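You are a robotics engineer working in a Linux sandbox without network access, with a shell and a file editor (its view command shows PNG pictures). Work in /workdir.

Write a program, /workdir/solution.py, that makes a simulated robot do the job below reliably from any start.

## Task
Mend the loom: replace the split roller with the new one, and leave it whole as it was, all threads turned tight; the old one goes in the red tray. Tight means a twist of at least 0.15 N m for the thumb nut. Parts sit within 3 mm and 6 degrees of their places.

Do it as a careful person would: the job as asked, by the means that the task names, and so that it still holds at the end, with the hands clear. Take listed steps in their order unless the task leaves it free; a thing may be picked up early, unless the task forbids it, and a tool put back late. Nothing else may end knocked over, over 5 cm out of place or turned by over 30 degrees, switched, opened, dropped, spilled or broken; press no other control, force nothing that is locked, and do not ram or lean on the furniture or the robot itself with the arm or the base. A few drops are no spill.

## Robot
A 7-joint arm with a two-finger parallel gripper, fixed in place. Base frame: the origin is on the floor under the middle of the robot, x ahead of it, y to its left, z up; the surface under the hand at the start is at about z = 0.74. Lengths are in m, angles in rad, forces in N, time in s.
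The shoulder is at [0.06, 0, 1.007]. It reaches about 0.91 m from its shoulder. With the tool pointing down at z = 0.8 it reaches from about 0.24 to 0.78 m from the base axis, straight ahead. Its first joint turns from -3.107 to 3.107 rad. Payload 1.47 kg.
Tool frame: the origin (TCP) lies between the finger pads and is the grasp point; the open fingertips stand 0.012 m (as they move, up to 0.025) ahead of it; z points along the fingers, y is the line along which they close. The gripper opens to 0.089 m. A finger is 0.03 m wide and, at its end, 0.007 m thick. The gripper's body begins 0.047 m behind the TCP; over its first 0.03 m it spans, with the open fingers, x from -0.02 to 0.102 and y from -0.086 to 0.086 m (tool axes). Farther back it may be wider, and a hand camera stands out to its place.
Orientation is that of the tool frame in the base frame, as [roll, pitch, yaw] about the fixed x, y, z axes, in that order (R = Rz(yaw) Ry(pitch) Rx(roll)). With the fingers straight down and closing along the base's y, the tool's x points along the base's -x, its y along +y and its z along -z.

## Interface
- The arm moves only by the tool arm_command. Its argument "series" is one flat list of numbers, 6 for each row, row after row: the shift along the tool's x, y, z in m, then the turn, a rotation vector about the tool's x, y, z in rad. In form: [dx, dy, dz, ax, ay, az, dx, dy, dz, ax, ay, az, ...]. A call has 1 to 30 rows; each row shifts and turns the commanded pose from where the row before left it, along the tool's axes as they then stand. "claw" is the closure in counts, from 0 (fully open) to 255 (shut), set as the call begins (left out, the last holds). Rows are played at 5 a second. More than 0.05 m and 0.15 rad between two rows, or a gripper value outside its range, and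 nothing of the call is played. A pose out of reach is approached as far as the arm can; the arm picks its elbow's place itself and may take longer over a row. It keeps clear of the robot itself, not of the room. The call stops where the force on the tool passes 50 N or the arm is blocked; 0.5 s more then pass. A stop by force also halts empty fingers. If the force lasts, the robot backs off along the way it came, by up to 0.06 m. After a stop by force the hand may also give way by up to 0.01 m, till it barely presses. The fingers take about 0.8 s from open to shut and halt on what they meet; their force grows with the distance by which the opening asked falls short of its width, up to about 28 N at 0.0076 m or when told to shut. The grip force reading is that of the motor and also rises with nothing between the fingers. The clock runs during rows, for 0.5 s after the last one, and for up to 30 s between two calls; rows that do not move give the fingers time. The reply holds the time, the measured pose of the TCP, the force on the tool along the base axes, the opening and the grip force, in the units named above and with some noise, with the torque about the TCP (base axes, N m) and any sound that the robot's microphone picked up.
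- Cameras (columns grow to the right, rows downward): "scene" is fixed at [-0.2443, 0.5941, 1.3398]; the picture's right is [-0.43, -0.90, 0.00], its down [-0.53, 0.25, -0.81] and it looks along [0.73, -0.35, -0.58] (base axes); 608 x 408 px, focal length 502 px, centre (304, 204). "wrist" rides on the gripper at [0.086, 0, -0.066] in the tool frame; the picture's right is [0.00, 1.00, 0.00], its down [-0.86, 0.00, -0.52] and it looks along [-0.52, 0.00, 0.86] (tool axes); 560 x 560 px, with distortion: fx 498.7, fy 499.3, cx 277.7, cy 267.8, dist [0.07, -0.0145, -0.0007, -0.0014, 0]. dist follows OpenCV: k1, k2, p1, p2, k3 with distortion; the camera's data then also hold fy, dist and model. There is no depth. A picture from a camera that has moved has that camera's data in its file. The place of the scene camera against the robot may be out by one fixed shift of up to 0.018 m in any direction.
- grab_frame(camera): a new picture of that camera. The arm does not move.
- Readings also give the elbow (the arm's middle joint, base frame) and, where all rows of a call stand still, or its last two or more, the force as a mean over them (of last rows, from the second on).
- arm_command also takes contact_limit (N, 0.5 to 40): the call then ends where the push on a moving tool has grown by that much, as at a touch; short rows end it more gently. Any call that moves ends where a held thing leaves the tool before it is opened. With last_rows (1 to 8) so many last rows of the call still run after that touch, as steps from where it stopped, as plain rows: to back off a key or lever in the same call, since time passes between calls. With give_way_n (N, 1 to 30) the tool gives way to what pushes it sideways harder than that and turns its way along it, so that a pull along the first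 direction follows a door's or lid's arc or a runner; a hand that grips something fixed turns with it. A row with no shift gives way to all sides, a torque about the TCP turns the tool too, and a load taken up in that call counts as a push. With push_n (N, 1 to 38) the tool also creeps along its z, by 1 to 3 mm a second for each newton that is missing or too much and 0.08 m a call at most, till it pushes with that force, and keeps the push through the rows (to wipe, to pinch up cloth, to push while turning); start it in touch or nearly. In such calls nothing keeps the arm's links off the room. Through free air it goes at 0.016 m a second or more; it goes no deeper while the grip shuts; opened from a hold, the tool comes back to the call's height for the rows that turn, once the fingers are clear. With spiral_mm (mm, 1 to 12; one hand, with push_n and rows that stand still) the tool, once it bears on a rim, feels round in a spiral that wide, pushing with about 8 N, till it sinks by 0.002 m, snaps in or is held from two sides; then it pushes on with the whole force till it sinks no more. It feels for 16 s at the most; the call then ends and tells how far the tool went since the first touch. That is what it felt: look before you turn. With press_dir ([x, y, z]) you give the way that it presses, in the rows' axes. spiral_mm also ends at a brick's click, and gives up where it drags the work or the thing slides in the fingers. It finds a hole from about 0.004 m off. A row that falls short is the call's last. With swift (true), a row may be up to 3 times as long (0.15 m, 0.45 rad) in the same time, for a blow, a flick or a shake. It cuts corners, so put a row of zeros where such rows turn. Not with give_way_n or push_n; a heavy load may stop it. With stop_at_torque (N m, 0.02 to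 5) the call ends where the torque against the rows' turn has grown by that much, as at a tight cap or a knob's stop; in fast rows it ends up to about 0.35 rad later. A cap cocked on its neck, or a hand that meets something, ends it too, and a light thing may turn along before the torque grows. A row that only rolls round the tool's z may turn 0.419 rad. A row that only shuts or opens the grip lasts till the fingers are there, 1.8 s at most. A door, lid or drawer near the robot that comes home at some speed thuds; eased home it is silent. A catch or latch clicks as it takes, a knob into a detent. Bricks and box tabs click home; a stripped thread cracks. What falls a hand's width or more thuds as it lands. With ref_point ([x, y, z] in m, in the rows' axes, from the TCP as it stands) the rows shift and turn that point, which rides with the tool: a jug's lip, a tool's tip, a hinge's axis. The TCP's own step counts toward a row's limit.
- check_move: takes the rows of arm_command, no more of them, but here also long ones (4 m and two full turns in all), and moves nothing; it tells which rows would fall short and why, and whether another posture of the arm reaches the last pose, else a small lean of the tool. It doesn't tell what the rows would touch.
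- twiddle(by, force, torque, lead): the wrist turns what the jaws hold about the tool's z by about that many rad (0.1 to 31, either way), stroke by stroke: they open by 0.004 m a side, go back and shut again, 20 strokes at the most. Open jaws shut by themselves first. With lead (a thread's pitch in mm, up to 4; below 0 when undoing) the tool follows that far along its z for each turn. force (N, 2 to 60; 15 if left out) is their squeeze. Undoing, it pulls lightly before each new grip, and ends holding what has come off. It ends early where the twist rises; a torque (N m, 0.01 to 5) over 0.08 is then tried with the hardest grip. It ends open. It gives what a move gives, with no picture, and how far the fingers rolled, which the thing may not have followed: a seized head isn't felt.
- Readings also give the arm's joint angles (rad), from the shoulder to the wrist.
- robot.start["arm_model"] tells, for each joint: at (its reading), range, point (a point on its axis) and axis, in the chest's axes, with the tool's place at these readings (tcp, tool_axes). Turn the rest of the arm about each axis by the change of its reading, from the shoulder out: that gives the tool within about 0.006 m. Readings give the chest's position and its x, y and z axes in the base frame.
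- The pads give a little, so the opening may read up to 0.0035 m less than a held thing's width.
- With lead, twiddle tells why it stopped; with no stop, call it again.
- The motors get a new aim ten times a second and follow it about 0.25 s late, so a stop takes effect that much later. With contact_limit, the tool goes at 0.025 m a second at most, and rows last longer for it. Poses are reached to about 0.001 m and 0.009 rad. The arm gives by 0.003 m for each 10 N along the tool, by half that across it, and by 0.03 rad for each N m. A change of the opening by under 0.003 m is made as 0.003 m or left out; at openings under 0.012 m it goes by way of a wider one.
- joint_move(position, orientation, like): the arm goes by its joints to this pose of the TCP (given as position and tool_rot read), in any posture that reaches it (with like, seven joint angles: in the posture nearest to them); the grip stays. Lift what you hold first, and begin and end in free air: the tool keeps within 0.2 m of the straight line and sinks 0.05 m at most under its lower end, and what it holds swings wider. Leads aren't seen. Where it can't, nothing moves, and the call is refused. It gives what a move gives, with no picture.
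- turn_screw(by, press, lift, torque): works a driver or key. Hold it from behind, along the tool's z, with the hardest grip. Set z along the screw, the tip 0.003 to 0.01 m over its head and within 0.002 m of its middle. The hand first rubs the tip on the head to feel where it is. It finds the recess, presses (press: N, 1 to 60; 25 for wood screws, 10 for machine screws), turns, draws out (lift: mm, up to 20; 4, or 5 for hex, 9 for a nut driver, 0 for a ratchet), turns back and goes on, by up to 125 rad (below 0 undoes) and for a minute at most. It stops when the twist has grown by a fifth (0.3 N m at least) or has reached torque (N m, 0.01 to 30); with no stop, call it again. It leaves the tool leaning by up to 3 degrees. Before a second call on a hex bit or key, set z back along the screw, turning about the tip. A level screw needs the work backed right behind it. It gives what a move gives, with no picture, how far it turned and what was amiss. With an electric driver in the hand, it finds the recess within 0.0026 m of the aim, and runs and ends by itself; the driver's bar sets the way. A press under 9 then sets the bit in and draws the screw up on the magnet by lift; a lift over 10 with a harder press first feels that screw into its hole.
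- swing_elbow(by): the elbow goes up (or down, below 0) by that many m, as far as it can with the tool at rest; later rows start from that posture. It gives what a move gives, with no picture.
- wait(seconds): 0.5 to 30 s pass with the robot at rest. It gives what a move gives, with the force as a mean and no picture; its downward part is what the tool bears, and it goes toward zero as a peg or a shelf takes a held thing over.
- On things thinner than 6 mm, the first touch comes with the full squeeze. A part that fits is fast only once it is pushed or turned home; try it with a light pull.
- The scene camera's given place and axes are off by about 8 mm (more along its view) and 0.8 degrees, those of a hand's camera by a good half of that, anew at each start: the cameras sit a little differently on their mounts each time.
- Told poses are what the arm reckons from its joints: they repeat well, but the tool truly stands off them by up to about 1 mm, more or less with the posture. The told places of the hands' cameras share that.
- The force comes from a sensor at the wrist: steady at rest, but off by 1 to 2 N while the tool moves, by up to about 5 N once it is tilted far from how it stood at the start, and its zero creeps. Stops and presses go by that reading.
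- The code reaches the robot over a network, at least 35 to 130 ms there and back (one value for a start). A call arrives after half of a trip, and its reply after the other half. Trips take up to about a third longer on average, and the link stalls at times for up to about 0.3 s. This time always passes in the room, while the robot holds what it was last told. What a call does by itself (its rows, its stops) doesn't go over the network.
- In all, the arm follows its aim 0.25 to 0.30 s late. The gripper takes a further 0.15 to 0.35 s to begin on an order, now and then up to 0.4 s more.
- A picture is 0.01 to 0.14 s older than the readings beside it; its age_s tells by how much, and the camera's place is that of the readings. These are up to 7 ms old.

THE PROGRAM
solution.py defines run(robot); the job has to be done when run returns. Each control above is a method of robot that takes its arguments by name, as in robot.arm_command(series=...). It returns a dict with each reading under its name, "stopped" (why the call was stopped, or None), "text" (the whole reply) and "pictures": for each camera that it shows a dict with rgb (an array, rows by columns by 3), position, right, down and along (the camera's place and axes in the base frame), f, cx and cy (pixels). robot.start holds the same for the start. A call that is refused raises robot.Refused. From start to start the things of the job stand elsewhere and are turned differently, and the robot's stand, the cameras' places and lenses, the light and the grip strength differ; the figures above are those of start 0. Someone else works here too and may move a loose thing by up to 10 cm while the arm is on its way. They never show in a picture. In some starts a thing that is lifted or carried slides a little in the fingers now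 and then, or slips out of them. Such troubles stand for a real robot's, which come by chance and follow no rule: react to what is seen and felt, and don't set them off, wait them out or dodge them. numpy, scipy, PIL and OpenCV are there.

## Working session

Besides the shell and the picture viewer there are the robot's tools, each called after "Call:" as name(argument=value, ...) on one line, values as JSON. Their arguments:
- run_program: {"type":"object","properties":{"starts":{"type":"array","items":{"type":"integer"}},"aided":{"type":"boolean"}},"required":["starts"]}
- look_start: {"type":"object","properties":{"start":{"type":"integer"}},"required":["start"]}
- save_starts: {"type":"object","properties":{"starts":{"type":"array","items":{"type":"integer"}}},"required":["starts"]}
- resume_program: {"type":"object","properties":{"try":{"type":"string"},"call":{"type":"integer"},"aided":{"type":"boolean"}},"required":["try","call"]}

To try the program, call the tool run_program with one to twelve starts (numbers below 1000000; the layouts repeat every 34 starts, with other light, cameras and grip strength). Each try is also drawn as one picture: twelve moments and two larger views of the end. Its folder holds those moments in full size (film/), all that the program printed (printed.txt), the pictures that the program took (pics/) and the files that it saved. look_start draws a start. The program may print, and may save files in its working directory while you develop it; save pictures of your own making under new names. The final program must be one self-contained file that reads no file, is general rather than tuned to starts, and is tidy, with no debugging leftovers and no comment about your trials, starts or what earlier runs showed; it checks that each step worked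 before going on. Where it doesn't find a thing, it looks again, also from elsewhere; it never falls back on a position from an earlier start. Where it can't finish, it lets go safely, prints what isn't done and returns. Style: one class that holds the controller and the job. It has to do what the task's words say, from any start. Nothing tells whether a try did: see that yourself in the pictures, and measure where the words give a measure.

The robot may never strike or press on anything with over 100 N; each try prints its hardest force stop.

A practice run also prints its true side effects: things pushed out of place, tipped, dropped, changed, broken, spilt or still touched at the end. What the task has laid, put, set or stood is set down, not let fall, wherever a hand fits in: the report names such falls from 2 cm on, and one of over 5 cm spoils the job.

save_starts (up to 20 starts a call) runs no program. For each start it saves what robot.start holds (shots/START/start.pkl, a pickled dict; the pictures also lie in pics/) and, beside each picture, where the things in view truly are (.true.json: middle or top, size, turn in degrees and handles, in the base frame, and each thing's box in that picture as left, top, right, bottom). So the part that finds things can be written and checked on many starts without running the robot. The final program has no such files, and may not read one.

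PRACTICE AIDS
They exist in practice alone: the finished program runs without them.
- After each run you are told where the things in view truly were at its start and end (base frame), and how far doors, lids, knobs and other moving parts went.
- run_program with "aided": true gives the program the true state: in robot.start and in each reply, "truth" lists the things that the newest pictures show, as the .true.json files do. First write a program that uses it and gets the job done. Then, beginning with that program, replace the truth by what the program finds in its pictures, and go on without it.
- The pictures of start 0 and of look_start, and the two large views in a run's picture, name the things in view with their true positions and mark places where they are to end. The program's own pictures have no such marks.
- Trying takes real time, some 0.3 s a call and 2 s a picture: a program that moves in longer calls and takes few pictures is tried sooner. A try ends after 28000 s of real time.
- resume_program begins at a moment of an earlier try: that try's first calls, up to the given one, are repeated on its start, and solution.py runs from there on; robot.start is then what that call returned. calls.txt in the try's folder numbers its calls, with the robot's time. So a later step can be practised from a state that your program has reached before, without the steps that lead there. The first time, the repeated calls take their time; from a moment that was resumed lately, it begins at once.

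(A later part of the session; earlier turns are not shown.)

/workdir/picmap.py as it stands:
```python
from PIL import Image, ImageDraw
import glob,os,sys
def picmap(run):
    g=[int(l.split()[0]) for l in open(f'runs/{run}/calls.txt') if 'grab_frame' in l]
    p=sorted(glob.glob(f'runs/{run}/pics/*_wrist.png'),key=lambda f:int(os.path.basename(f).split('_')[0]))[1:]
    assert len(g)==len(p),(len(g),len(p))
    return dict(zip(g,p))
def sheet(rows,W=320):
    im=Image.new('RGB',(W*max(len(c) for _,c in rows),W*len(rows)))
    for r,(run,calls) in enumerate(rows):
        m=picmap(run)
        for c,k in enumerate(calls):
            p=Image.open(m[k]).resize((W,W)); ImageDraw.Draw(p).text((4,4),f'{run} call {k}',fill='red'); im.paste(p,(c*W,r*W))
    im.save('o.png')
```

View /workdir/runs/068_start241/film.png

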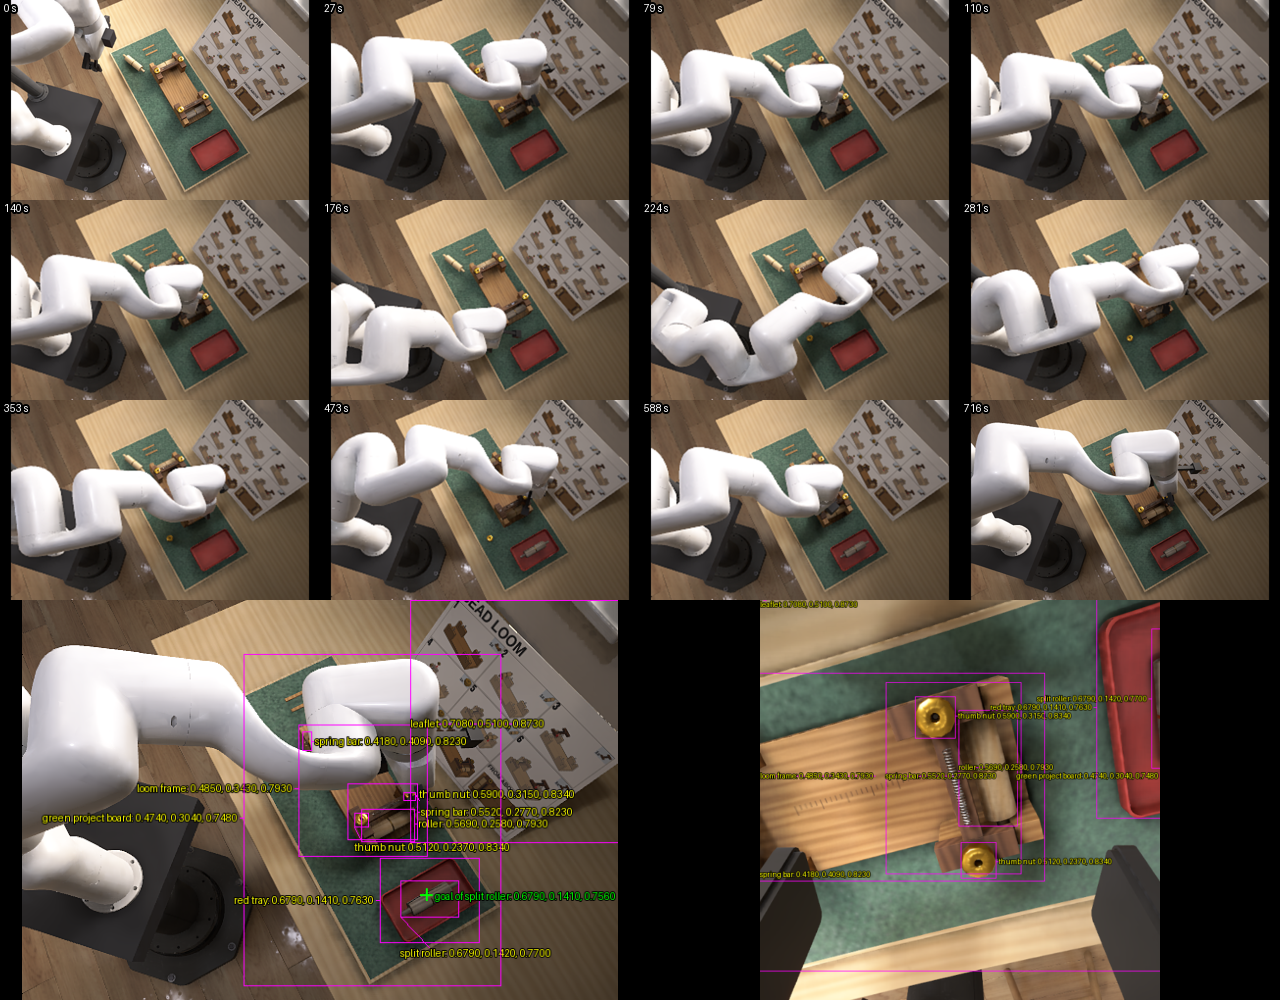

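```bash
cd /workdir && python -c "
import picmap
rows=[]
for s in (236,241,243):
    r=f'068_start{s}'; m=picmap.picmap(r); k=sorted(m); print(r,k[-14:]); rows.append((r,[k[i] for i in (-11,-10,-9,-8)]))
picmap.sheet(rows)
"; awk '{print}' runs/068_start243/calls.txt | sed -n 1,460p | awk '{printf "%s:%s:%s ", $1,$2,substr($4,1,4)}' | fold -w 250 | head -40
```

```text
068_start236 [332, 338, 344, 350, 356, 363, 374, 376, 386, 388, 399, 401, 402, 404]
068_start241 [345, 351, 357, 363, 369, 376, 386, 388, 399, 401, 410, 412, 413, 415]
068_start243 [378, 384, 390, 396, 402, 409, 419, 421, 433, 435, 446, 448, 449, 451]
1:1.2:arm_ 2:4.2:join 3:8.3:arm_ 4:9.1:arm_ 5:9.9:arm_ 6:9.9:grab 7:12.6:arm_ 8:12.6:grab 9:15.3:arm_ 10:15.3:grab 11:20.8:arm_ 12:20.8:grab 13:25.0:arm_ 14:25.1:grab 15:26.9:arm_ 16:27.0:grab 17:30.4:arm_ 18:30.5:grab 19:45.3:arm_ 20:45.4:grab 21:51
.0:arm_ 22:51.1:grab 23:55.3:arm_ 24:55.4:grab 25:74.3:arm_ 26:74.4:grab 27:75.8:arm_ 28:78.2:arm_ 29:79.6:arm_ 30:82.4:arm_ 31:83.6:arm_ 32:86.8:arm_ 33:86.9:grab 34:88.3:arm_ 35:89.8:arm_ 36:92.6:arm_ 37:94.4:arm_ 38:97.6:arm_ 39:97.7:grab 40:99.1:
arm_ 41:100.4:arm_ 42:103.2:arm_ 43:104.4:arm_ 44:107.6:arm_ 45:107.7:grab 46:109.1:arm_ 47:110.3:arm_ 48:113.2:arm_ 49:114.6:arm_ 50:117.8:arm_ 51:117.8:grab 52:119.3:arm_ 53:120.5:arm_ 54:123.3:arm_ 55:124.6:arm_ 56:127.8:arm_ 57:127.8:grab 58:129.
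3:arm_ 59:130.7:arm_ 60:133.5:arm_ 61:134.7:arm_ 62:137.9:arm_ 63:138.0:grab 64:139.5:arm_ 65:140.9:arm_ 66:143.7:arm_ 67:144.9:arm_ 68:148.1:arm_ 69:148.2:grab 70:149.7:arm_ 71:151.1:arm_ 72:153.9:arm_ 73:155.1:arm_ 74:158.3:arm_ 75:158.4:grab 76:15
9.8:arm_ 77:161.1:arm_ 78:163.9:arm_ 79:165.6:arm_ 80:166.5:arm_ 81:167.7:arm_ 82:170.9:arm_ 83:170.9:grab 84:172.4:arm_ 85:174.0:arm_ 86:175.8:arm_ 87:176.6:arm_ 88:179.4:arm_ 89:181.8:arm_ 90:182.6:arm_ 91:189.1:arm_ 92:189.2:grab 93:191.4:arm_ 94:
193.5:arm_ 95:194.6:arm_ 96:195.7:arm_ 97:197.5:arm_ 98:197.5:grab 99:198.5:swin 100:203.1:arm_ 101:203.2:grab 102:204.4:arm_ 103:206.8:arm_ 104:208.0:arm_ 105:211.1:arm_ 106:212.3:arm_ 107:215.5:arm_ 108:215.5:grab 109:216.9:arm_ 110:218.4:arm_ 111:
221.2:arm_ 112:222.4:arm_ 113:225.6:arm_ 114:225.7:grab 115:227.1:arm_ 116:228.5:arm_ 117:231.4:arm_ 118:232.6:arm_ 119:235.8:arm_ 120:235.9:grab 121:237.3:arm_ 122:238.5:arm_ 123:241.3:arm_ 124:242.6:arm_ 125:245.8:arm_ 126:245.8:grab 127:247.2:arm_
 128:248.7:arm_ 129:251.5:arm_ 130:252.7:arm_ 131:255.9:arm_ 132:255.9:grab 133:257.4:arm_ 134:258.8:arm_ 135:261.6:arm_ 136:263.2:arm_ 137:266.4:arm_ 138:266.5:grab 139:267.9:arm_ 140:269.3:arm_ 141:272.1:arm_ 142:273.3:arm_ 143:276.5:arm_ 144:276.6
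:grab 145:278.0:arm_ 146:279.4:arm_ 147:282.2:arm_ 148:283.4:arm_ 149:286.7:arm_ 150:286.7:grab 151:288.1:arm_ 152:289.4:arm_ 153:292.2:arm_ 154:293.8:arm_ 155:294.6:arm_ 156:295.8:arm_ 157:299.0:arm_ 158:299.1:grab 159:300.5:arm_ 160:301.7:arm_ 161:
303.3:arm_ 162:304.1:arm_ 163:306.9:arm_ 164:309.3:arm_ 165:310.1:arm_ 166:317.5:arm_ 167:318.7:arm_ 168:318.7:grab 169:321.0:arm_ 170:323.0:arm_ 171:324.0:arm_ 172:325.2:arm_ 173:327.0:arm_ 174:327.1:grab 175:328.1:swin 176:332.9:arm_ 177:332.9:grab
 178:334.2:arm_ 179:336.7:arm_ 180:338.1:arm_ 181:340.4:arm_ 182:343.4:arm_ 183:343.4:grab 184:346.4:arm_ 185:348.6:arm_ 186:349.8:arm_ 187:351.0:arm_ 188:352.8:arm_ 189:352.9:grab 190:354.4:swin 191:357.6:arm_ 192:357.7:grab 193:363.0:arm_ 194:363.1
:grab 195:364.4:arm_ 196:366.8:arm_ 197:368.7:arm_ 198:371.5:arm_ 199:375.1:arm_ 200:375.2:grab 201:378.2:arm_ 202:380.1:arm_ 203:381.4:arm_ 204:382.6:arm_ 205:384.4:arm_ 206:384.4:grab 207:387.7:arm_ 208:387.8:grab 209:389.8:grab 210:395.2:arm_ 211:
395.3:grab 212:396.4:arm_ 213:398.8:arm_ 214:400.7:arm_ 215:402.0:arm_ 216:407.3:arm_ 217:407.3:grab 218:409.3:arm_ 219:414.6:arm_ 220:416.0:arm_ 221:418.5:arm_ 222:420.1:arm_ 223:421.2:arm_ 224:422.6:arm_ 225:424.4:arm_ 226:424.4:grab 227:425.9:swin
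 228:428.8:arm_ 229:428.8:grab 230:429.9:arm_ 231:432.3:arm_ 232:433.6:arm_ 233:434.8:arm_ 234:437.8:arm_ 235:437.9:grab 236:440.2:arm_ 237:445.4:arm_ 238:446.6:arm_ 239:448.0:arm_ 240:449.8:arm_ 241:449.9:grab 242:454.2:arm_ 243:454.3:grab 244:455.4
:arm_ 245:457.8:arm_ 246:459.2:arm_ 247:460.6:arm_ 248:462.4:arm_ 249:463.5:arm_ 250:464.3:arm_ 251:467.7:arm_ 252:467.7:grab 253:470.9:arm_ 254:470.9:grab 255:479.4:arm_ 256:479.5:grab 257:485.1:arm_ 258:485.2:grab 259:489.3:arm_ 260:489.4:grab 261:
524.7:arm_ 262:524.8:grab 263:525.8:arm_ 264:528.2:arm_ 265:529.5:arm_ 266:529.5:grab 267:530.8:arm_ 268:537.4:arm_ 269:540.0:arm_ 270:540.1:grab 271:541.6:arm_ 272:544.8:arm_ 273:546.4:arm_ 274:549.3:arm_ 275:550.8:arm_ 276:551.6:arm_ 277:552.8:arm_
 278:556.0:arm_ 279:556.1:grab 280:557.3:arm_ 281:558.5:arm_ 282:562.1:arm_ 283:563.3:arm_ 284:566.5:arm_ 285:566.6:grab 286:567.8:arm_ 287:569.0:arm_ 288:572.2:arm_ 289:573.6:arm_ 290:576.9:arm_ 291:576.9:grab 292:578.1:arm_ 293:579.5:arm_ 294:582.5
:arm_ 295:583.8:arm_ 296:587.0:arm_ 297:587.0:grab 298:588.2:arm_ 299:589.6:arm_ 300:592.5:arm_ 301:593.7:arm_ 302:597.0:arm_ 303:597.0:grab 304:598.2:arm_ 305:599.6:arm_ 306:602.5:arm_ 307:603.9:arm_ 308:607.1:arm_ 309:607.1:grab 310:608.4:arm_ 311:
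609.8:arm_ 312:613.1:arm_ 313:614.5:arm_ 314:617.7:arm_ 315:617.7:grab 316:619.0:arm_ 317:620.2:arm_ 318:623.0:arm_ 319:624.2:arm_ 320:627.4:arm_ 321:627.5:grab 322:628.8:arm_ 323:630.1:arm_ 324:632.1:arm_ 325:635.9:arm_ 326:637.1:arm_ 327:640.4:arm_
 328:640.5:grab 329:641.7:arm_ 330:643.1:arm_ 331:644.3:arm_ 332:645.1:arm_ 333:645.9:arm_ 334:646.8:arm_ 335:647.6:arm_ 336:648.4:arm_ 337:649.8:arm_ 338:651.6:arm_ 339:651.6:grab 340:653.0:swin 341:654.3:arm_ 342:658.1:join 343:661.4:arm_ 344:661.5
:grab 345:662.5:arm_ 346:665.0:arm_ 347:666.4:arm_ 348:666.4:grab 349:667.7:arm_ 350:673.8:arm_ 351:673.8:grab 352:675.3:arm_ 353:678.5:arm_ 354:679.9:arm_ 355:682.7:arm_ 356:684.3:arm_ 357:685.1:arm_ 358:686.4:arm_ 359:689.6:arm_ 360:689.6:grab 361:
691.0:arm_ 362:692.5:arm_ 363:695.8:arm_ 364:697.0:arm_ 365:700.2:arm_ 366:700.3:grab 367:701.5:arm_ 368:702.9:arm_ 369:705.7:arm_ 370:707.0:arm_ 371:710.2:arm_ 372:710.2:grab 373:711.5:arm_ 374:712.9:arm_ 375:715.7:arm_ 376:716.9:arm_ 377:720.1:arm_
 378:720.2:grab 379:721.4:arm_ 380:722.6:arm_ 381:725.5:arm_ 382:726.9:arm_ 383:730.1:arm_ 384:730.1:grab 385:731.4:arm_ 386:732.8:arm_ 387:735.6:arm_ 388:736.8:arm_ 389:740.0:arm_ 390:740.1:grab 391:741.4:arm_ 392:742.6:arm_ 393:745.4:arm_ 394:746.6
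:arm_ 395:750.0:arm_ 396:750.1:grab 397:751.3:arm_ 398:752.5:arm_ 399:755.4:arm_ 400:756.8:arm_ 401:760.0:arm_ 402:760.0:grab 403:761.3:arm_ 404:762.5:arm_ 405:764.5:arm_ 406:768.4:arm_ 407:769.6:arm_ 408:772.8:arm_ 409:772.8:grab 410:774.1:arm_ 411:
775.5:arm_ 412:776.8:arm_ 413:777.6:arm_ 414:778.5:arm_ 415:779.3:arm_ 416:780.1:arm_ 417:781.3:arm_ 418:783.1:arm_ 419:783.2:grab 420:786.3:arm_ 421:786.4:grab 422:787.7:arm_ 423:790.1:arm_ 424:791.5:arm_ 425:792.7:arm_ 426:793.5:arm_ 427:794.4:arm_
 428:795.2:arm_ 429:796.0:arm_ 430:796.8:arm_ 431:798.0:arm_ 432:799.8:arm_ 433:799.9:grab 434:802.4:arm_ 435:802.5:grab 436:803.8:arm_ 437:806.2:arm_ 438:807.6:arm_ 439:809.0:arm_ 440:809.8:arm_ 441:810.6:arm_ 442:811.4:arm_ 443:812.2:arm_ 444:813.4
:arm_ 445:815.4:arm_ 446:815.5:grab 447:819.5:arm_ 448:819.6:grab 449:821.8:grab 450:824.1:arm_ 451:824.1:grab 
```

```bash
cd /workdir && python -c "
import picmap
picmap.sheet([('068_start236',(376,386,388,399)),('068_start241',(388,399,401,410)),('068_start243',(421,433,435,446)),('068_start243',(243,252,254,262))],W=300)
"
```

```text
(no output)
```

View /workdir/o.png

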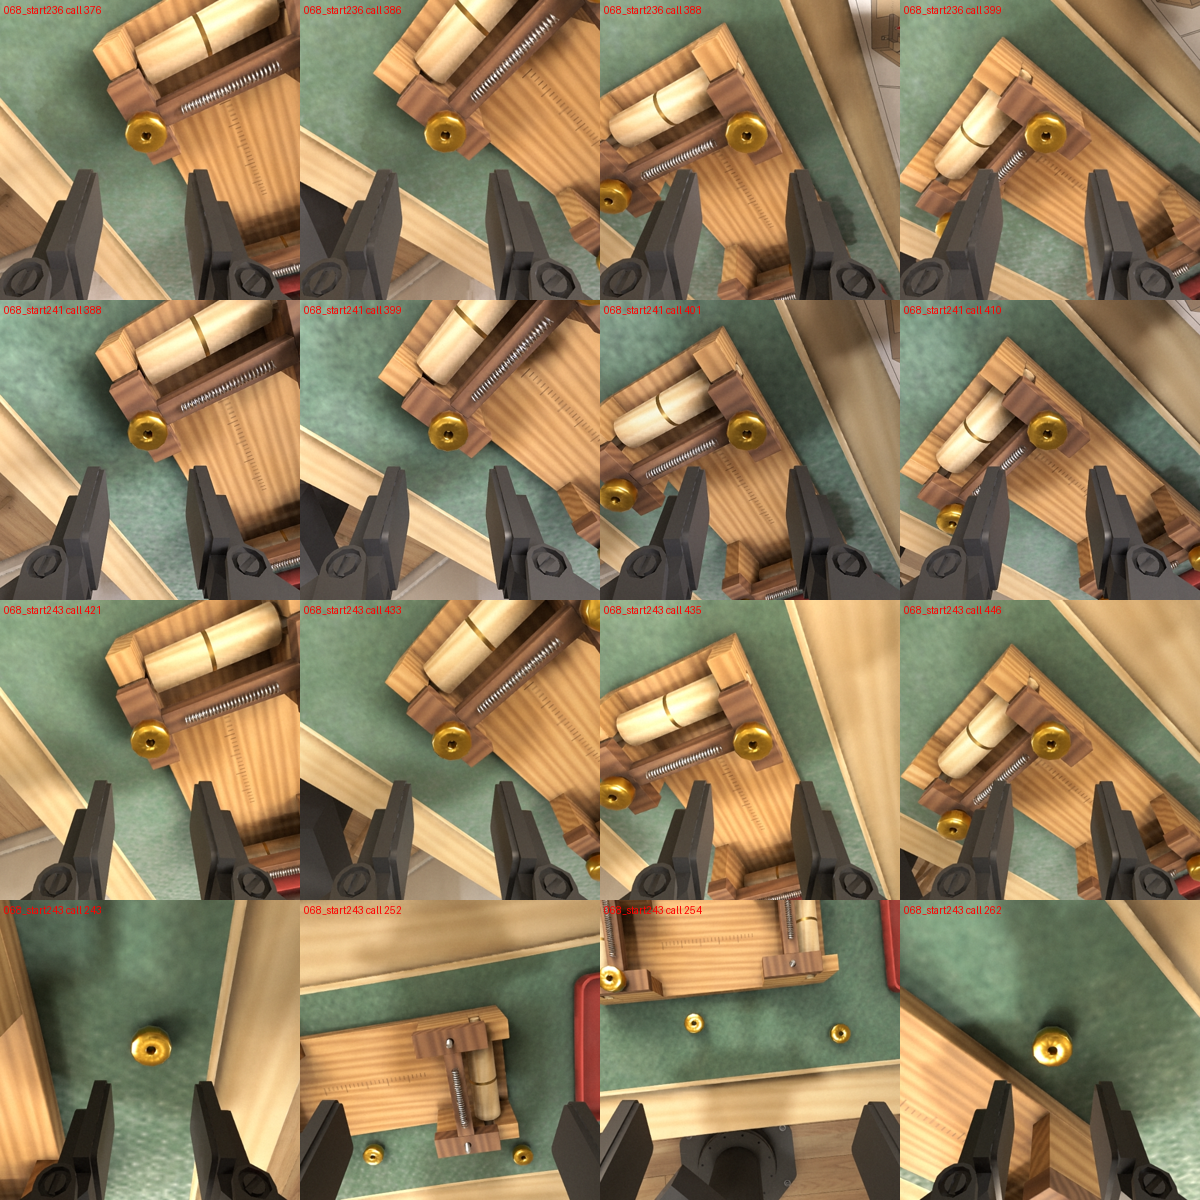

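Call:
run_program(starts=[245,246,247,248,249,250,251,252,253,254,255])

```text
start 245: the program ran to its end; ended at 1000 s after 496 calls; force stops 0; side effects: none; picture: runs/069_start245/film.png
truly, at the start (base frame, m): roller middle [0.364, 0.605, 0.793], turned 45.0 degrees; spring bar middle [0.383, 0.586, 0.823], turned -45.0 degrees; roller middle [0.307, 0.711, 0.766], turned 116.0 degrees; spring bar middle [0.515, 0.453, 0.823], turned -45.0 degrees; thumb nut middle [0.344, 0.547, 0.834], turned -45.0 degrees; thumb nut middle [0.421, 0.625, 0.834], turned -45.0 degrees; thumb nut middle [0.477, 0.414, 0.834], turned -45.0 degrees; thumb nut middle [0.554, 0.492, 0.834], turned -45.0 degrees; split roller middle [0.534, 0.435, 0.793], turned 45.0 degrees; scrap tray top [0.643, 0.318, 0.756], turned -45.0 degrees; green project board middle [0.438, 0.481, 0.748], turned -45.0 degrees; loom frame middle [0.449, 0.52, 0.793], turned -45.0 degrees; red tray middle [0.643, 0.318, 0.763], turned -45.0 degrees
truly, at the end (base frame, m): roller middle [0.369, 0.601, 0.793], turned 45.0 degrees; spring bar middle [0.387, 0.582, 0.823], turned -45.0 degrees; roller middle [0.539, 0.432, 0.793], turned 45.0 degrees; spring bar middle [0.52, 0.449, 0.823], turned -45.0 degrees; thumb nut middle [0.348, 0.544, 0.834], turned -67.0 degrees; thumb nut middle [0.426, 0.621, 0.834], turned -68.0 degrees; thumb nut middle [0.481, 0.411, 0.834], turned 165.0 degrees; thumb nut middle [0.559, 0.489, 0.834], turned 167.0 degrees; split roller middle [0.645, 0.317, 0.77], turned 45.0 degrees; scrap tray top [0.644, 0.318, 0.756], turned -45.0 degrees; loom frame middle [0.454, 0.516, 0.793], turned -45.0 degrees; green project board middle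 [0.439, 0.481, 0.748], turned -45.0 degrees; red tray middle [0.644, 0.318, 0.763], turned -45.0 degrees; leaflet middle [0.654, 0.706, 0.873], turned -31.0 degrees
Trying again: the thumb nut slipped out of the fingers.
A thumb nut is tight at 0.27 N m.
Trying again: the fingers did not close on the thumb nut.
A thumb nut is tight at 0.27 N m.
A thumb nut is tight at 0.26 N m.
A thumb nut is tight at 0.30 N m.
The loom is mended.

start 246: the program ran to its end; ended at 694 s after 409 calls; force stops 0; side effects: none; picture: runs/069_start246/film.png
truly, at the start (base frame, m): roller middle [0.435, 0.463, 0.793], turned 45.0 degrees; spring bar middle [0.453, 0.445, 0.823], turned -45.0 degrees; roller middle [0.295, 0.626, 0.763], turned 132.0 degrees; spring bar middle [0.586, 0.312, 0.823], turned -45.0 degrees; thumb nut middle [0.414, 0.406, 0.834], turned -45.0 degrees; thumb nut middle [0.492, 0.484, 0.834], turned -45.0 degrees; thumb nut middle [0.547, 0.273, 0.834], turned -45.0 degrees; thumb nut middle [0.625, 0.351, 0.834], turned -45.0 degrees; split roller middle [0.604, 0.294, 0.793], turned 45.0 degrees; scrap tray top [0.714, 0.177, 0.756], turned -45.0 degrees
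truly, at the end (base frame, m): roller middle [0.433, 0.465, 0.793], turned 45.0 degrees; spring bar middle [0.452, 0.446, 0.823], turned -45.0 degrees; roller middle [0.602, 0.294, 0.793], turned 45.0 degrees; spring bar middle [0.584, 0.313, 0.823], turned -45.0 degrees; thumb nut middle [0.413, 0.407, 0.834], turned -65.0 degrees; thumb nut middle [0.491, 0.485, 0.834], turned -65.0 degrees; thumb nut middle [0.545, 0.274, 0.834], turned -64.0 degrees; thumb nut middle [0.623, 0.352, 0.834], turned -61.0 degrees; split roller middle [0.713, 0.177, 0.77], turned 45.0 degrees; loom frame middle [0.518, 0.379, 0.793], turned -45.0 degrees; green project board middle [0.509, 0.34, 0.748], turned -45.0 degrees; red tray middle [0.714, 0.177, 0.763], turned -45.0 degrees; leaflet middle [0.839, 0.505, 0.873], turned -36.0 degrees
A thumb nut is tight at 0.32 N m.
A thumb nut is tight at 0.29 N m.
A thumb nut is tight at 0.27 N m.
A thumb nut is tight at 0.29 N m.
The loom is mended.

start 247: the program ran to its end; ended at 876 s after 469 calls; force stops 0; side effects: none; picture: runs/069_start247/film.png
truly, at the start (base frame, m): roller middle [0.328, 0.499, 0.793], turned 45.0 degrees; spring bar middle [0.347, 0.48, 0.823], turned -45.0 degrees; roller middle [0.208, 0.634, 0.766], turned -114.0 degrees; spring bar middle [0.48, 0.347, 0.823], turned -45.0 degrees; thumb nut middle [0.308, 0.441, 0.834], turned -45.0 degrees; thumb nut middle [0.386, 0.519, 0.834], turned -45.0 degrees; thumb nut middle [0.441, 0.308, 0.834], turned -45.0 degrees; thumb nut middle [0.519, 0.386, 0.834], turned -45.0 degrees; split roller middle [0.498, 0.329, 0.793], turned 45.0 degrees; scrap tray top [0.608, 0.212, 0.756], turned -45.0 degrees; loom frame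 middle [0.414, 0.414, 0.793], turned -45.0 degrees; green project board middle [0.403, 0.375, 0.748], turned -45.0 degrees; red tray middle [0.608, 0.212, 0.763], turned -45.0 degrees; leaflet middle [0.694, 0.535, 0.873], turned -61.0 degrees
truly, at the end (base frame, m): roller middle [0.331, 0.496, 0.793], turned 45.0 degrees; spring bar middle [0.35, 0.478, 0.823], turned -45.0 degrees; roller middle [0.501, 0.327, 0.793], turned -135.0 degrees; spring bar middle [0.484, 0.345, 0.823], turned -45.0 degrees; thumb nut middle [0.311, 0.439, 0.834], turned -67.0 degrees; thumb nut middle [0.388, 0.517, 0.834], turned -71.0 degrees; thumb nut middle [0.444, 0.306, 0.834], turned -65.0 degrees; thumb nut middle [0.522, 0.384, 0.834], turned 160.0 degrees; split roller middle [0.61, 0.212, 0.77], turned 45.0 degrees; scrap tray top [0.608, 0.212, 0.756], turned -45.0 degrees; loom frame middle [0.416, 0.412, 0.793], turned -45.0 degrees; green project board middle [0.403, 0.375, 0.748], turned -45.0 degrees; red tray middle [0.608, 0.212, 0.763], turned -45.0 degrees; leaflet middle [0.694, 0.535, 0.873], turned -61.0 degrees
Trying again: the new roller slipped out of the fingers.
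Trying again: the spring bar slipped out of the fingers.
A thumb nut is tight at 0.28 N m.
A thumb nut is tight at 0.28 N m.
A thumb nut is tight at 0.30 N m.
A thumb nut is tight at 0.40 N m.
The loom is mended.

start 248: the program ran to its end; ended at 792 s after 432 calls; force stops 0; side effects: none; picture: runs/069_start248/film.png
truly, at the start (base frame, m): roller middle [0.328, 0.499, 0.793], turned 45.0 degrees; spring bar middle [0.347, 0.48, 0.823], turned -45.0 degrees; roller middle [0.299, 0.614, 0.766], turned 23.0 degrees; spring bar middle [0.48, 0.347, 0.823], turned -45.0 degrees; thumb nut middle [0.308, 0.441, 0.834], turned -45.0 degrees; thumb nut middle [0.386, 0.519, 0.834], turned -45.0 degrees; thumb nut middle [0.441, 0.308, 0.834], turned -45.0 degrees; thumb nut middle [0.519, 0.386, 0.834], turned -45.0 degrees; split roller middle [0.498, 0.329, 0.793], turned 45.0 degrees; scrap tray top [0.608, 0.212, 0.756], turned -45.0 degrees; red tray middle [0.608, 0.212, 0.763], turned -45.0 degrees; green project board middle [0.403, 0.375, 0.748], turned -45.0 degrees; loom frame middle [0.414, 0.414, 0.793], turned -45.0 degrees
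truly, at the end (base frame, m): roller middle [0.327, 0.502, 0.793], turned 45.0 degrees; spring bar middle [0.345, 0.483, 0.823], turned -45.0 degrees; roller middle [0.497, 0.332, 0.793], turned -135.0 degrees; spring bar middle [0.478, 0.351, 0.823], turned -45.0 degrees; thumb nut middle [0.307, 0.444, 0.834], turned -65.0 degrees; thumb nut middle [0.384, 0.522, 0.834], turned -67.0 degrees; thumb nut middle [0.44, 0.311, 0.834], turned -89.0 degrees; thumb nut middle [0.517, 0.389, 0.834], turned 159.0 degrees; split roller middle [0.607, 0.214, 0.77], turned 45.0 degrees; scrap tray top [0.608, 0.212, 0.756], turned -45.0 degrees; loom frame middle [0.412, 0.417, 0.793], turned -45.0 degrees; green project board middle [0.403, 0.375, 0.748], turned -45.0 degrees; red tray middle [0.608, 0.212, 0.763], turned -45.0 degrees; leaflet middle [0.662, 0.557, 0.873], turned -44.0 degrees
A thumb nut is tight at 0.31 N m.
Trying again: the thumb nut is not where it was.
A thumb nut is tight at 0.29 N m.
A thumb nut is tight at 0.31 N m.
A thumb nut is tight at 0.32 N m.
The loom is mended.

start 249: the program ran to its end; ended at 752 s after 416 calls; force stops 0; side effects: none; picture: runs/069_start249/film.png
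truly, at the start (base frame, m): roller middle [0.4, 0.569, 0.793], turned 45.0 degrees; spring bar middle [0.418, 0.551, 0.823], turned -45.0 degrees; roller middle [0.325, 0.619, 0.766], turned -134.0 degrees; spring bar middle [0.551, 0.418, 0.823], turned -45.0 degrees; thumb nut middle [0.379, 0.512, 0.834], turned -45.0 degrees; thumb nut middle [0.457, 0.59, 0.834], turned -45.0 degrees; thumb nut middle [0.512, 0.379, 0.834], turned -45.0 degrees; thumb nut middle [0.59, 0.457, 0.834], turned -45.0 degrees; split roller middle [0.569, 0.4, 0.793], turned 45.0 degrees; scrap tray top [0.679, 0.283, 0.756], turned -45.0 degrees
truly, at the end (base frame, m): roller middle [0.399, 0.568, 0.793], turned 44.0 degrees; spring bar middle [0.417, 0.55, 0.823], turned -46.0 degrees; roller middle [0.566, 0.396, 0.793], turned -135.0 degrees; spring bar middle [0.548, 0.415, 0.823], turned -46.0 degrees; thumb nut middle [0.509, 0.377, 0.834], turned -66.0 degrees; thumb nut middle [0.588, 0.454, 0.834], turned 159.0 degrees; split roller middle [0.677, 0.282, 0.77], turned 45.0 degrees; scrap tray top [0.679, 0.283, 0.756], turned -45.0 degrees; loom frame middle [0.483, 0.483, 0.793], turned -46.0 degrees; green project board middle [0.474, 0.446, 0.748], turned -45.0 degrees; leaflet middle [0.666, 0.637, 0.873], turned -44.0 degrees; red tray middle [0.679, 0.283, 0.763], turned -45.0 degrees
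A thumb nut is tight at 0.29 N m.
A thumb nut is tight at 0.30 N m.
A thumb nut is tight at 0.29 N m.
A thumb nut is tight at 0.29 N m.
The loom is mended.

start 250: the program ran to its end; ended at 814 s after 441 calls; force stops 0; side effects: none; picture: runs/069_start250/film.png
truly, at the start (base frame, m): roller middle [0.4, 0.569, 0.793], turned 45.0 degrees; spring bar middle [0.418, 0.551, 0.823], turned -45.0 degrees; roller middle [0.33, 0.583, 0.766], turned -135.0 degrees; spring bar middle [0.551, 0.418, 0.823], turned -45.0 degrees; thumb nut middle [0.379, 0.512, 0.834], turned -45.0 degrees; thumb nut middle [0.457, 0.59, 0.834], turned -45.0 degrees; thumb nut middle [0.512, 0.379, 0.834], turned -45.0 degrees; thumb nut middle [0.59, 0.457, 0.834], turned -45.0 degrees; split roller middle [0.569, 0.4, 0.793], turned 45.0 degrees; scrap tray top [0.679, 0.283, 0.756], turned -45.0 degrees; green project board middle [0.474, 0.445, 0.748], turned -45.0 degrees; loom frame middle [0.484, 0.484, 0.793], turned -45.0 degrees; red tray middle [0.679, 0.283, 0.763], turned -45.0 degrees
truly, at the end (base frame, m): spring bar middle [0.419, 0.548, 0.823], turned -45.0 degrees; roller middle [0.568, 0.394, 0.793], turned -135.0 degrees; spring bar middle [0.551, 0.413, 0.823], turned -45.0 degrees; thumb nut middle [0.512, 0.376, 0.834], turned -66.0 degrees; thumb nut middle [0.59, 0.453, 0.834], turned 125.0 degrees; split roller middle [0.679, 0.282, 0.77], turned 45.0 degrees; scrap tray top [0.679, 0.283, 0.756], turned -45.0 degrees; loom frame middle [0.485, 0.481, 0.793], turned -45.0 degrees; green project board middle [0.474, 0.445, 0.748], turned -45.0 degrees; red tray middle [0.679, 0.283, 0.763], turned -45.0 degrees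; leaflet middle [0.726, 0.656, 0.873], turned -28.0 degrees
Trying again: the spring bar slipped out of the fingers.
Trying again: the spring bar slipped out of the fingers.
A thumb nut is tight at 0.38 N m.
A thumb nut is tight at 0.29 N m.
A thumb nut is tight at 0.27 N m.
A thumb nut is tight at 0.28 N m.
The loom is mended.

start 251: the program ran to its end; ended at 840 s after 451 calls; force stops 0; side effects: none; picture: runs/069_start251/film.png
truly, at the start (base frame, m): roller middle [0.435, 0.463, 0.793], turned 45.0 degrees; spring bar middle [0.453, 0.445, 0.823], turned -45.0 degrees; roller middle [0.295, 0.488, 0.766], turned -63.0 degrees; spring bar middle [0.586, 0.312, 0.823], turned -45.0 degrees; thumb nut middle [0.414, 0.406, 0.834], turned -45.0 degrees; thumb nut middle [0.492, 0.484, 0.834], turned -45.0 degrees; thumb nut middle [0.547, 0.273, 0.834], turned -45.0 degrees; thumb nut middle [0.625, 0.351, 0.834], turned -45.0 degrees; split roller middle [0.604, 0.294, 0.793], turned 45.0 degrees; scrap tray top [0.714, 0.177, 0.756], turned -45.0 degrees; loom frame middle [0.52, 0.378, 0.793], turned -45.0 degrees
truly, at the end (base frame, m): roller middle [0.438, 0.462, 0.793], turned 45.0 degrees; spring bar middle [0.457, 0.443, 0.823], turned -45.0 degrees; roller middle [0.61, 0.293, 0.793], turned -135.0 degrees; spring bar middle [0.592, 0.311, 0.823], turned -45.0 degrees; thumb nut middle [0.418, 0.404, 0.834], turned -67.0 degrees; thumb nut middle [0.496, 0.482, 0.834], turned -68.0 degrees; thumb nut middle [0.552, 0.272, 0.834], turned 29.0 degrees; thumb nut middle [0.629, 0.35, 0.834], turned 151.0 degrees; split roller middle [0.715, 0.178, 0.77], turned 45.0 degrees; scrap tray top [0.714, 0.177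, 0.756], turned -45.0 degrees; loom frame middle [0.524, 0.377, 0.793], turned -45.0 degrees; green project board middle [0.509, 0.339, 0.748], turned -45.0 degrees; red tray middle [0.714, 0.177, 0.763], turned -45.0 degrees; leaflet middle [0.729, 0.576, 0.873], turned -54.0 degrees
Trying again: the thumb nut slipped out of the fingers.
A thumb nut is tight at 0.25 N m.
A thumb nut is tight at 0.29 N m.
A thumb nut is tight at 0.33 N m.
A thumb nut is tight at 0.27 N m.
The loom is mended.

start 252: the program ran to its end; ended at 733 s after 419 calls; force stops 0; side effects: none; picture: runs/069_start252/film.png
truly, at the start (base frame, m): roller middle [0.329, 0.499, 0.793], turned 45.0 degrees; spring bar middle [0.347, 0.48, 0.823], turned -45.0 degrees; roller middle [0.174, 0.467, 0.766], turned 69.0 degrees; spring bar middle [0.48, 0.347, 0.823], turned -45.0 degrees; thumb nut middle [0.308, 0.441, 0.834], turned -45.0 degrees; thumb nut middle [0.386, 0.519, 0.834], turned -45.0 degrees; thumb nut middle [0.441, 0.308, 0.834], turned -45.0 degrees; thumb nut middle [0.519, 0.386, 0.834], turned -45.0 degrees; split roller middle [0.498, 0.329, 0.793], turned 45.0 degrees; scrap tray top [0.608, 0.212, 0.756], turned -45.0 degrees; loom frame middle [0.414, 0.414, 0.793], turned -45.0 degrees; green project board middle [0.403, 0.375, 0.748], turned -45.0 degrees; red tray middle [0.608, 0.212, 0.763], turned -45.0 degrees; leaflet middle [0.581, 0.624, 0.873], turned -35.0 degrees
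truly, at the end (base frame, m): roller middle [0.326, 0.498, 0.793], turned 44.0 degrees; spring bar middle [0.345, 0.48, 0.823], turned -46.0 degrees; roller middle [0.493, 0.325, 0.793], turned 44.0 degrees; spring bar middle [0.475, 0.345, 0.823], turned -46.0 degrees; thumb nut middle [0.305, 0.441, 0.834], turned -68.0 degrees; thumb nut middle [0.384, 0.518, 0.834], turned -68.0 degrees; thumb nut middle [0.437, 0.307, 0.834], turned -67.0 degrees; thumb nut middle [0.515, 0.383, 0.834], turned 161.0 degrees; split roller middle [0.607, 0.211, 0.77], turned 45.0 degrees; scrap tray top [0.608, 0.212, 0.756], turned -45.0 degrees; loom frame middle [0.41, 0.412, 0.793], turned -46.0 degrees; green project board middle [0.403, 0.375, 0.748], turned -45.0 degrees; red tray middle [0.608, 0.212, 0.763], turned -45.0 degrees; leaflet middle [0.581, 0.624, 0.873], turned -35.0 degrees
A thumb nut is tight at 0.28 N m.
A thumb nut is tight at 0.35 N m.
A thumb nut is tight at 0.30 N m.
A thumb nut is tight at 0.30 N m.
The loom is mended.

start 253: the program ran to its end; ended at 725 s after 418 calls; force stops 0; side effects: none; picture: runs/069_start253/film.png
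truly, at the start (base frame, m): roller middle [0.364, 0.534, 0.793], turned 45.0 degrees; spring bar middle [0.383, 0.516, 0.823], turned -45.0 degrees; roller middle [0.187, 0.606, 0.766], turned 111.0 degrees; spring bar middle [0.515, 0.383, 0.823], turned -45.0 degrees; thumb nut middle [0.344, 0.477, 0.834], turned -45.0 degrees; thumb nut middle [0.421, 0.554, 0.834], turned -45.0 degrees; thumb nut middle [0.477, 0.344, 0.834], turned -45.0 degrees; thumb nut middle [0.554, 0.421, 0.834], turned -45.0 degrees; split roller middle [0.534, 0.364, 0.793], turned 45.0 degrees; scrap tray top [0.643, 0.247, 0.756], turned -45.0 degrees; red tray middle [0.643, 0.247, 0.763], turned -45.0 degrees
truly, at the end (base frame, m): roller middle [0.368, 0.532, 0.793], turned 45.0 degrees; spring bar middle [0.386, 0.513, 0.823], turned -45.0 degrees; roller middle [0.54, 0.364, 0.793], turned 46.0 degrees; spring bar middle [0.522, 0.382, 0.823], turned -45.0 degrees; thumb nut middle [0.348, 0.474, 0.834], turned -64.0 degrees; thumb nut middle [0.425, 0.553, 0.834], turned -64.0 degrees; thumb nut middle [0.482, 0.342, 0.834], turned -142.0 degrees; thumb nut middle [0.559, 0.421, 0.834], turned -64.0 degrees; split roller middle [0.645, 0.247, 0.77], turned 45.0 degrees; scrap tray top [0.644, 0.248, 0.756], turned -45.0 degrees; loom frame middle [0.454, 0.448, 0.793], turned -45.0 degrees; green project board middle [0.439, 0.41, 0.748], turned -45.0 degrees; leaflet middle [0.693, 0.552, 0.873], turned -47.0 degrees; red tray middle [0.644, 0.248, 0.763], turned -45.0 degrees
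A thumb nut is tight at 0.29 N m.
A thumb nut is tight at 0.27 N m.
A thumb nut is tight at 0.30 N m.
A thumb nut is tight at 0.27 N m.
The loom is mended.

start 254: the program ran to its end; ended at 763 s after 411 calls; force stops 0; side effects: none; picture: runs/069_start254/film.png
truly, at the start (base frame, m): roller middle [0.293, 0.463, 0.793], turned 45.0 degrees; spring bar middle [0.312, 0.445, 0.823], turned -45.0 degrees; roller middle [0.207, 0.609, 0.766], turned -130.0 degrees; spring bar middle [0.445, 0.312, 0.823], turned -45.0 degrees; thumb nut middle [0.273, 0.406, 0.834], turned -45.0 degrees; thumb nut middle [0.351, 0.484, 0.834], turned -45.0 degrees; thumb nut middle [0.406, 0.273, 0.834], turned -45.0 degrees; thumb nut middle [0.484, 0.351, 0.834], turned -45.0 degrees; split roller middle [0.463, 0.294, 0.793], turned 45.0 degrees; scrap tray top [0.573, 0.177, 0.756], turned -45.0 degrees; loom frame middle [0.378, 0.378, 0.793], turned -45.0 degrees; green project board middle [0.368, 0.339, 0.748], turned -45.0 degrees; red tray middle [0.573, 0.177, 0.763], turned -45.0 degrees; leaflet middle [0.628, 0.538, 0.873], turned -58.0 degrees
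truly, at the end (base frame, m): roller middle [0.296, 0.46, 0.793], turned 45.0 degrees; spring bar middle [0.315, 0.442, 0.823], turned -45.0 degrees; roller middle [0.466, 0.29, 0.793], turned -135.0 degrees; spring bar middle [0.447, 0.308, 0.823], turned -45.0 degrees; thumb nut middle [0.276, 0.403, 0.834], turned -64.0 degrees; thumb nut middle [0.354, 0.48, 0.834], turned -67.0 degrees; thumb nut middle [0.408, 0.269, 0.834], turned -8.0 degrees; thumb nut middle [0.486, 0.347, 0.834], turned -65.0 degrees; split roller middle [0.573, 0.175, 0.77], turned 45.0 degrees; scrap tray top [0.573, 0.177, 0.756], turned -45.0 degrees; loom frame middle [0.381, 0.375, 0.793], turned -45.0 degrees; green project board middle [0.368, 0.339, 0.748], turned -45.0 degrees; red tray middle [0.573, 0.177, 0.763], turned -45.0 degrees; leaflet middle [0.628, 0.538, 0.873], turned -58.0 degrees
A thumb nut is tight at 0.27 N m.
A thumb nut is tight at 0.31 N m.
A thumb nut is tight at 0.27 N m.
A thumb nut is tight at 0.28 N m.
The loom is mended.

start 255: the program ran to its end; ended at 742 s after 433 calls; force stops 0; side effects: none; picture: runs/069_start255/film.png
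truly, at the start (base frame, m): roller middle [0.399, 0.569, 0.793], turned 45.0 degrees; spring bar middle [0.418, 0.551, 0.823], turned -45.0 degrees; roller middle [0.299, 0.701, 0.766], turned -174.0 degrees; spring bar middle [0.551, 0.418, 0.823], turned -45.0 degrees; thumb nut middle [0.379, 0.512, 0.834], turned -45.0 degrees; thumb nut middle [0.457, 0.59, 0.834], turned -45.0 degrees; thumb nut middle [0.512, 0.379, 0.834], turned -45.0 degrees; thumb nut middle [0.59, 0.457, 0.834], turned -45.0 degrees; split roller middle [0.569, 0.4, 0.793], turned 45.0 degrees; scrap tray top [0.679, 0.283, 0.756], turned -45.0 degrees
truly, at the end (base frame, m): roller middle [0.399, 0.571, 0.793], turned 45.0 degrees; spring bar middle [0.418, 0.553, 0.823], turned -45.0 degrees; roller middle [0.571, 0.403, 0.793], turned -135.0 degrees; spring bar middle [0.551, 0.421, 0.823], turned -45.0 degrees; thumb nut middle [0.379, 0.514, 0.834], turned -66.0 degrees; thumb nut middle [0.457, 0.592, 0.834], turned -67.0 degrees; thumb nut middle [0.513, 0.382, 0.834], turned 125.0 degrees; thumb nut middle [0.59, 0.46, 0.834], turned 115.0 degrees; split roller middle [0.679, 0.284, 0.77], turned 45.0 degrees; loom frame middle [0.485, 0.487, 0.793], turned -45.0 degrees; green project board middle [0.474, 0.446, 0.748], turned -45.0 degrees; red tray middle [0.679, 0.283, 0.763], turned -45.0 degrees; leaflet middle [0.724, 0.675, 0.873], turned -34.0 degrees
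A thumb nut is tight at 0.26 N m.
A thumb nut is tight at 0.24 N m.
A thumb nut is tight at 0.27 N m.
A thumb nut is tight at 0.27 N m.
The loom is mended.
```

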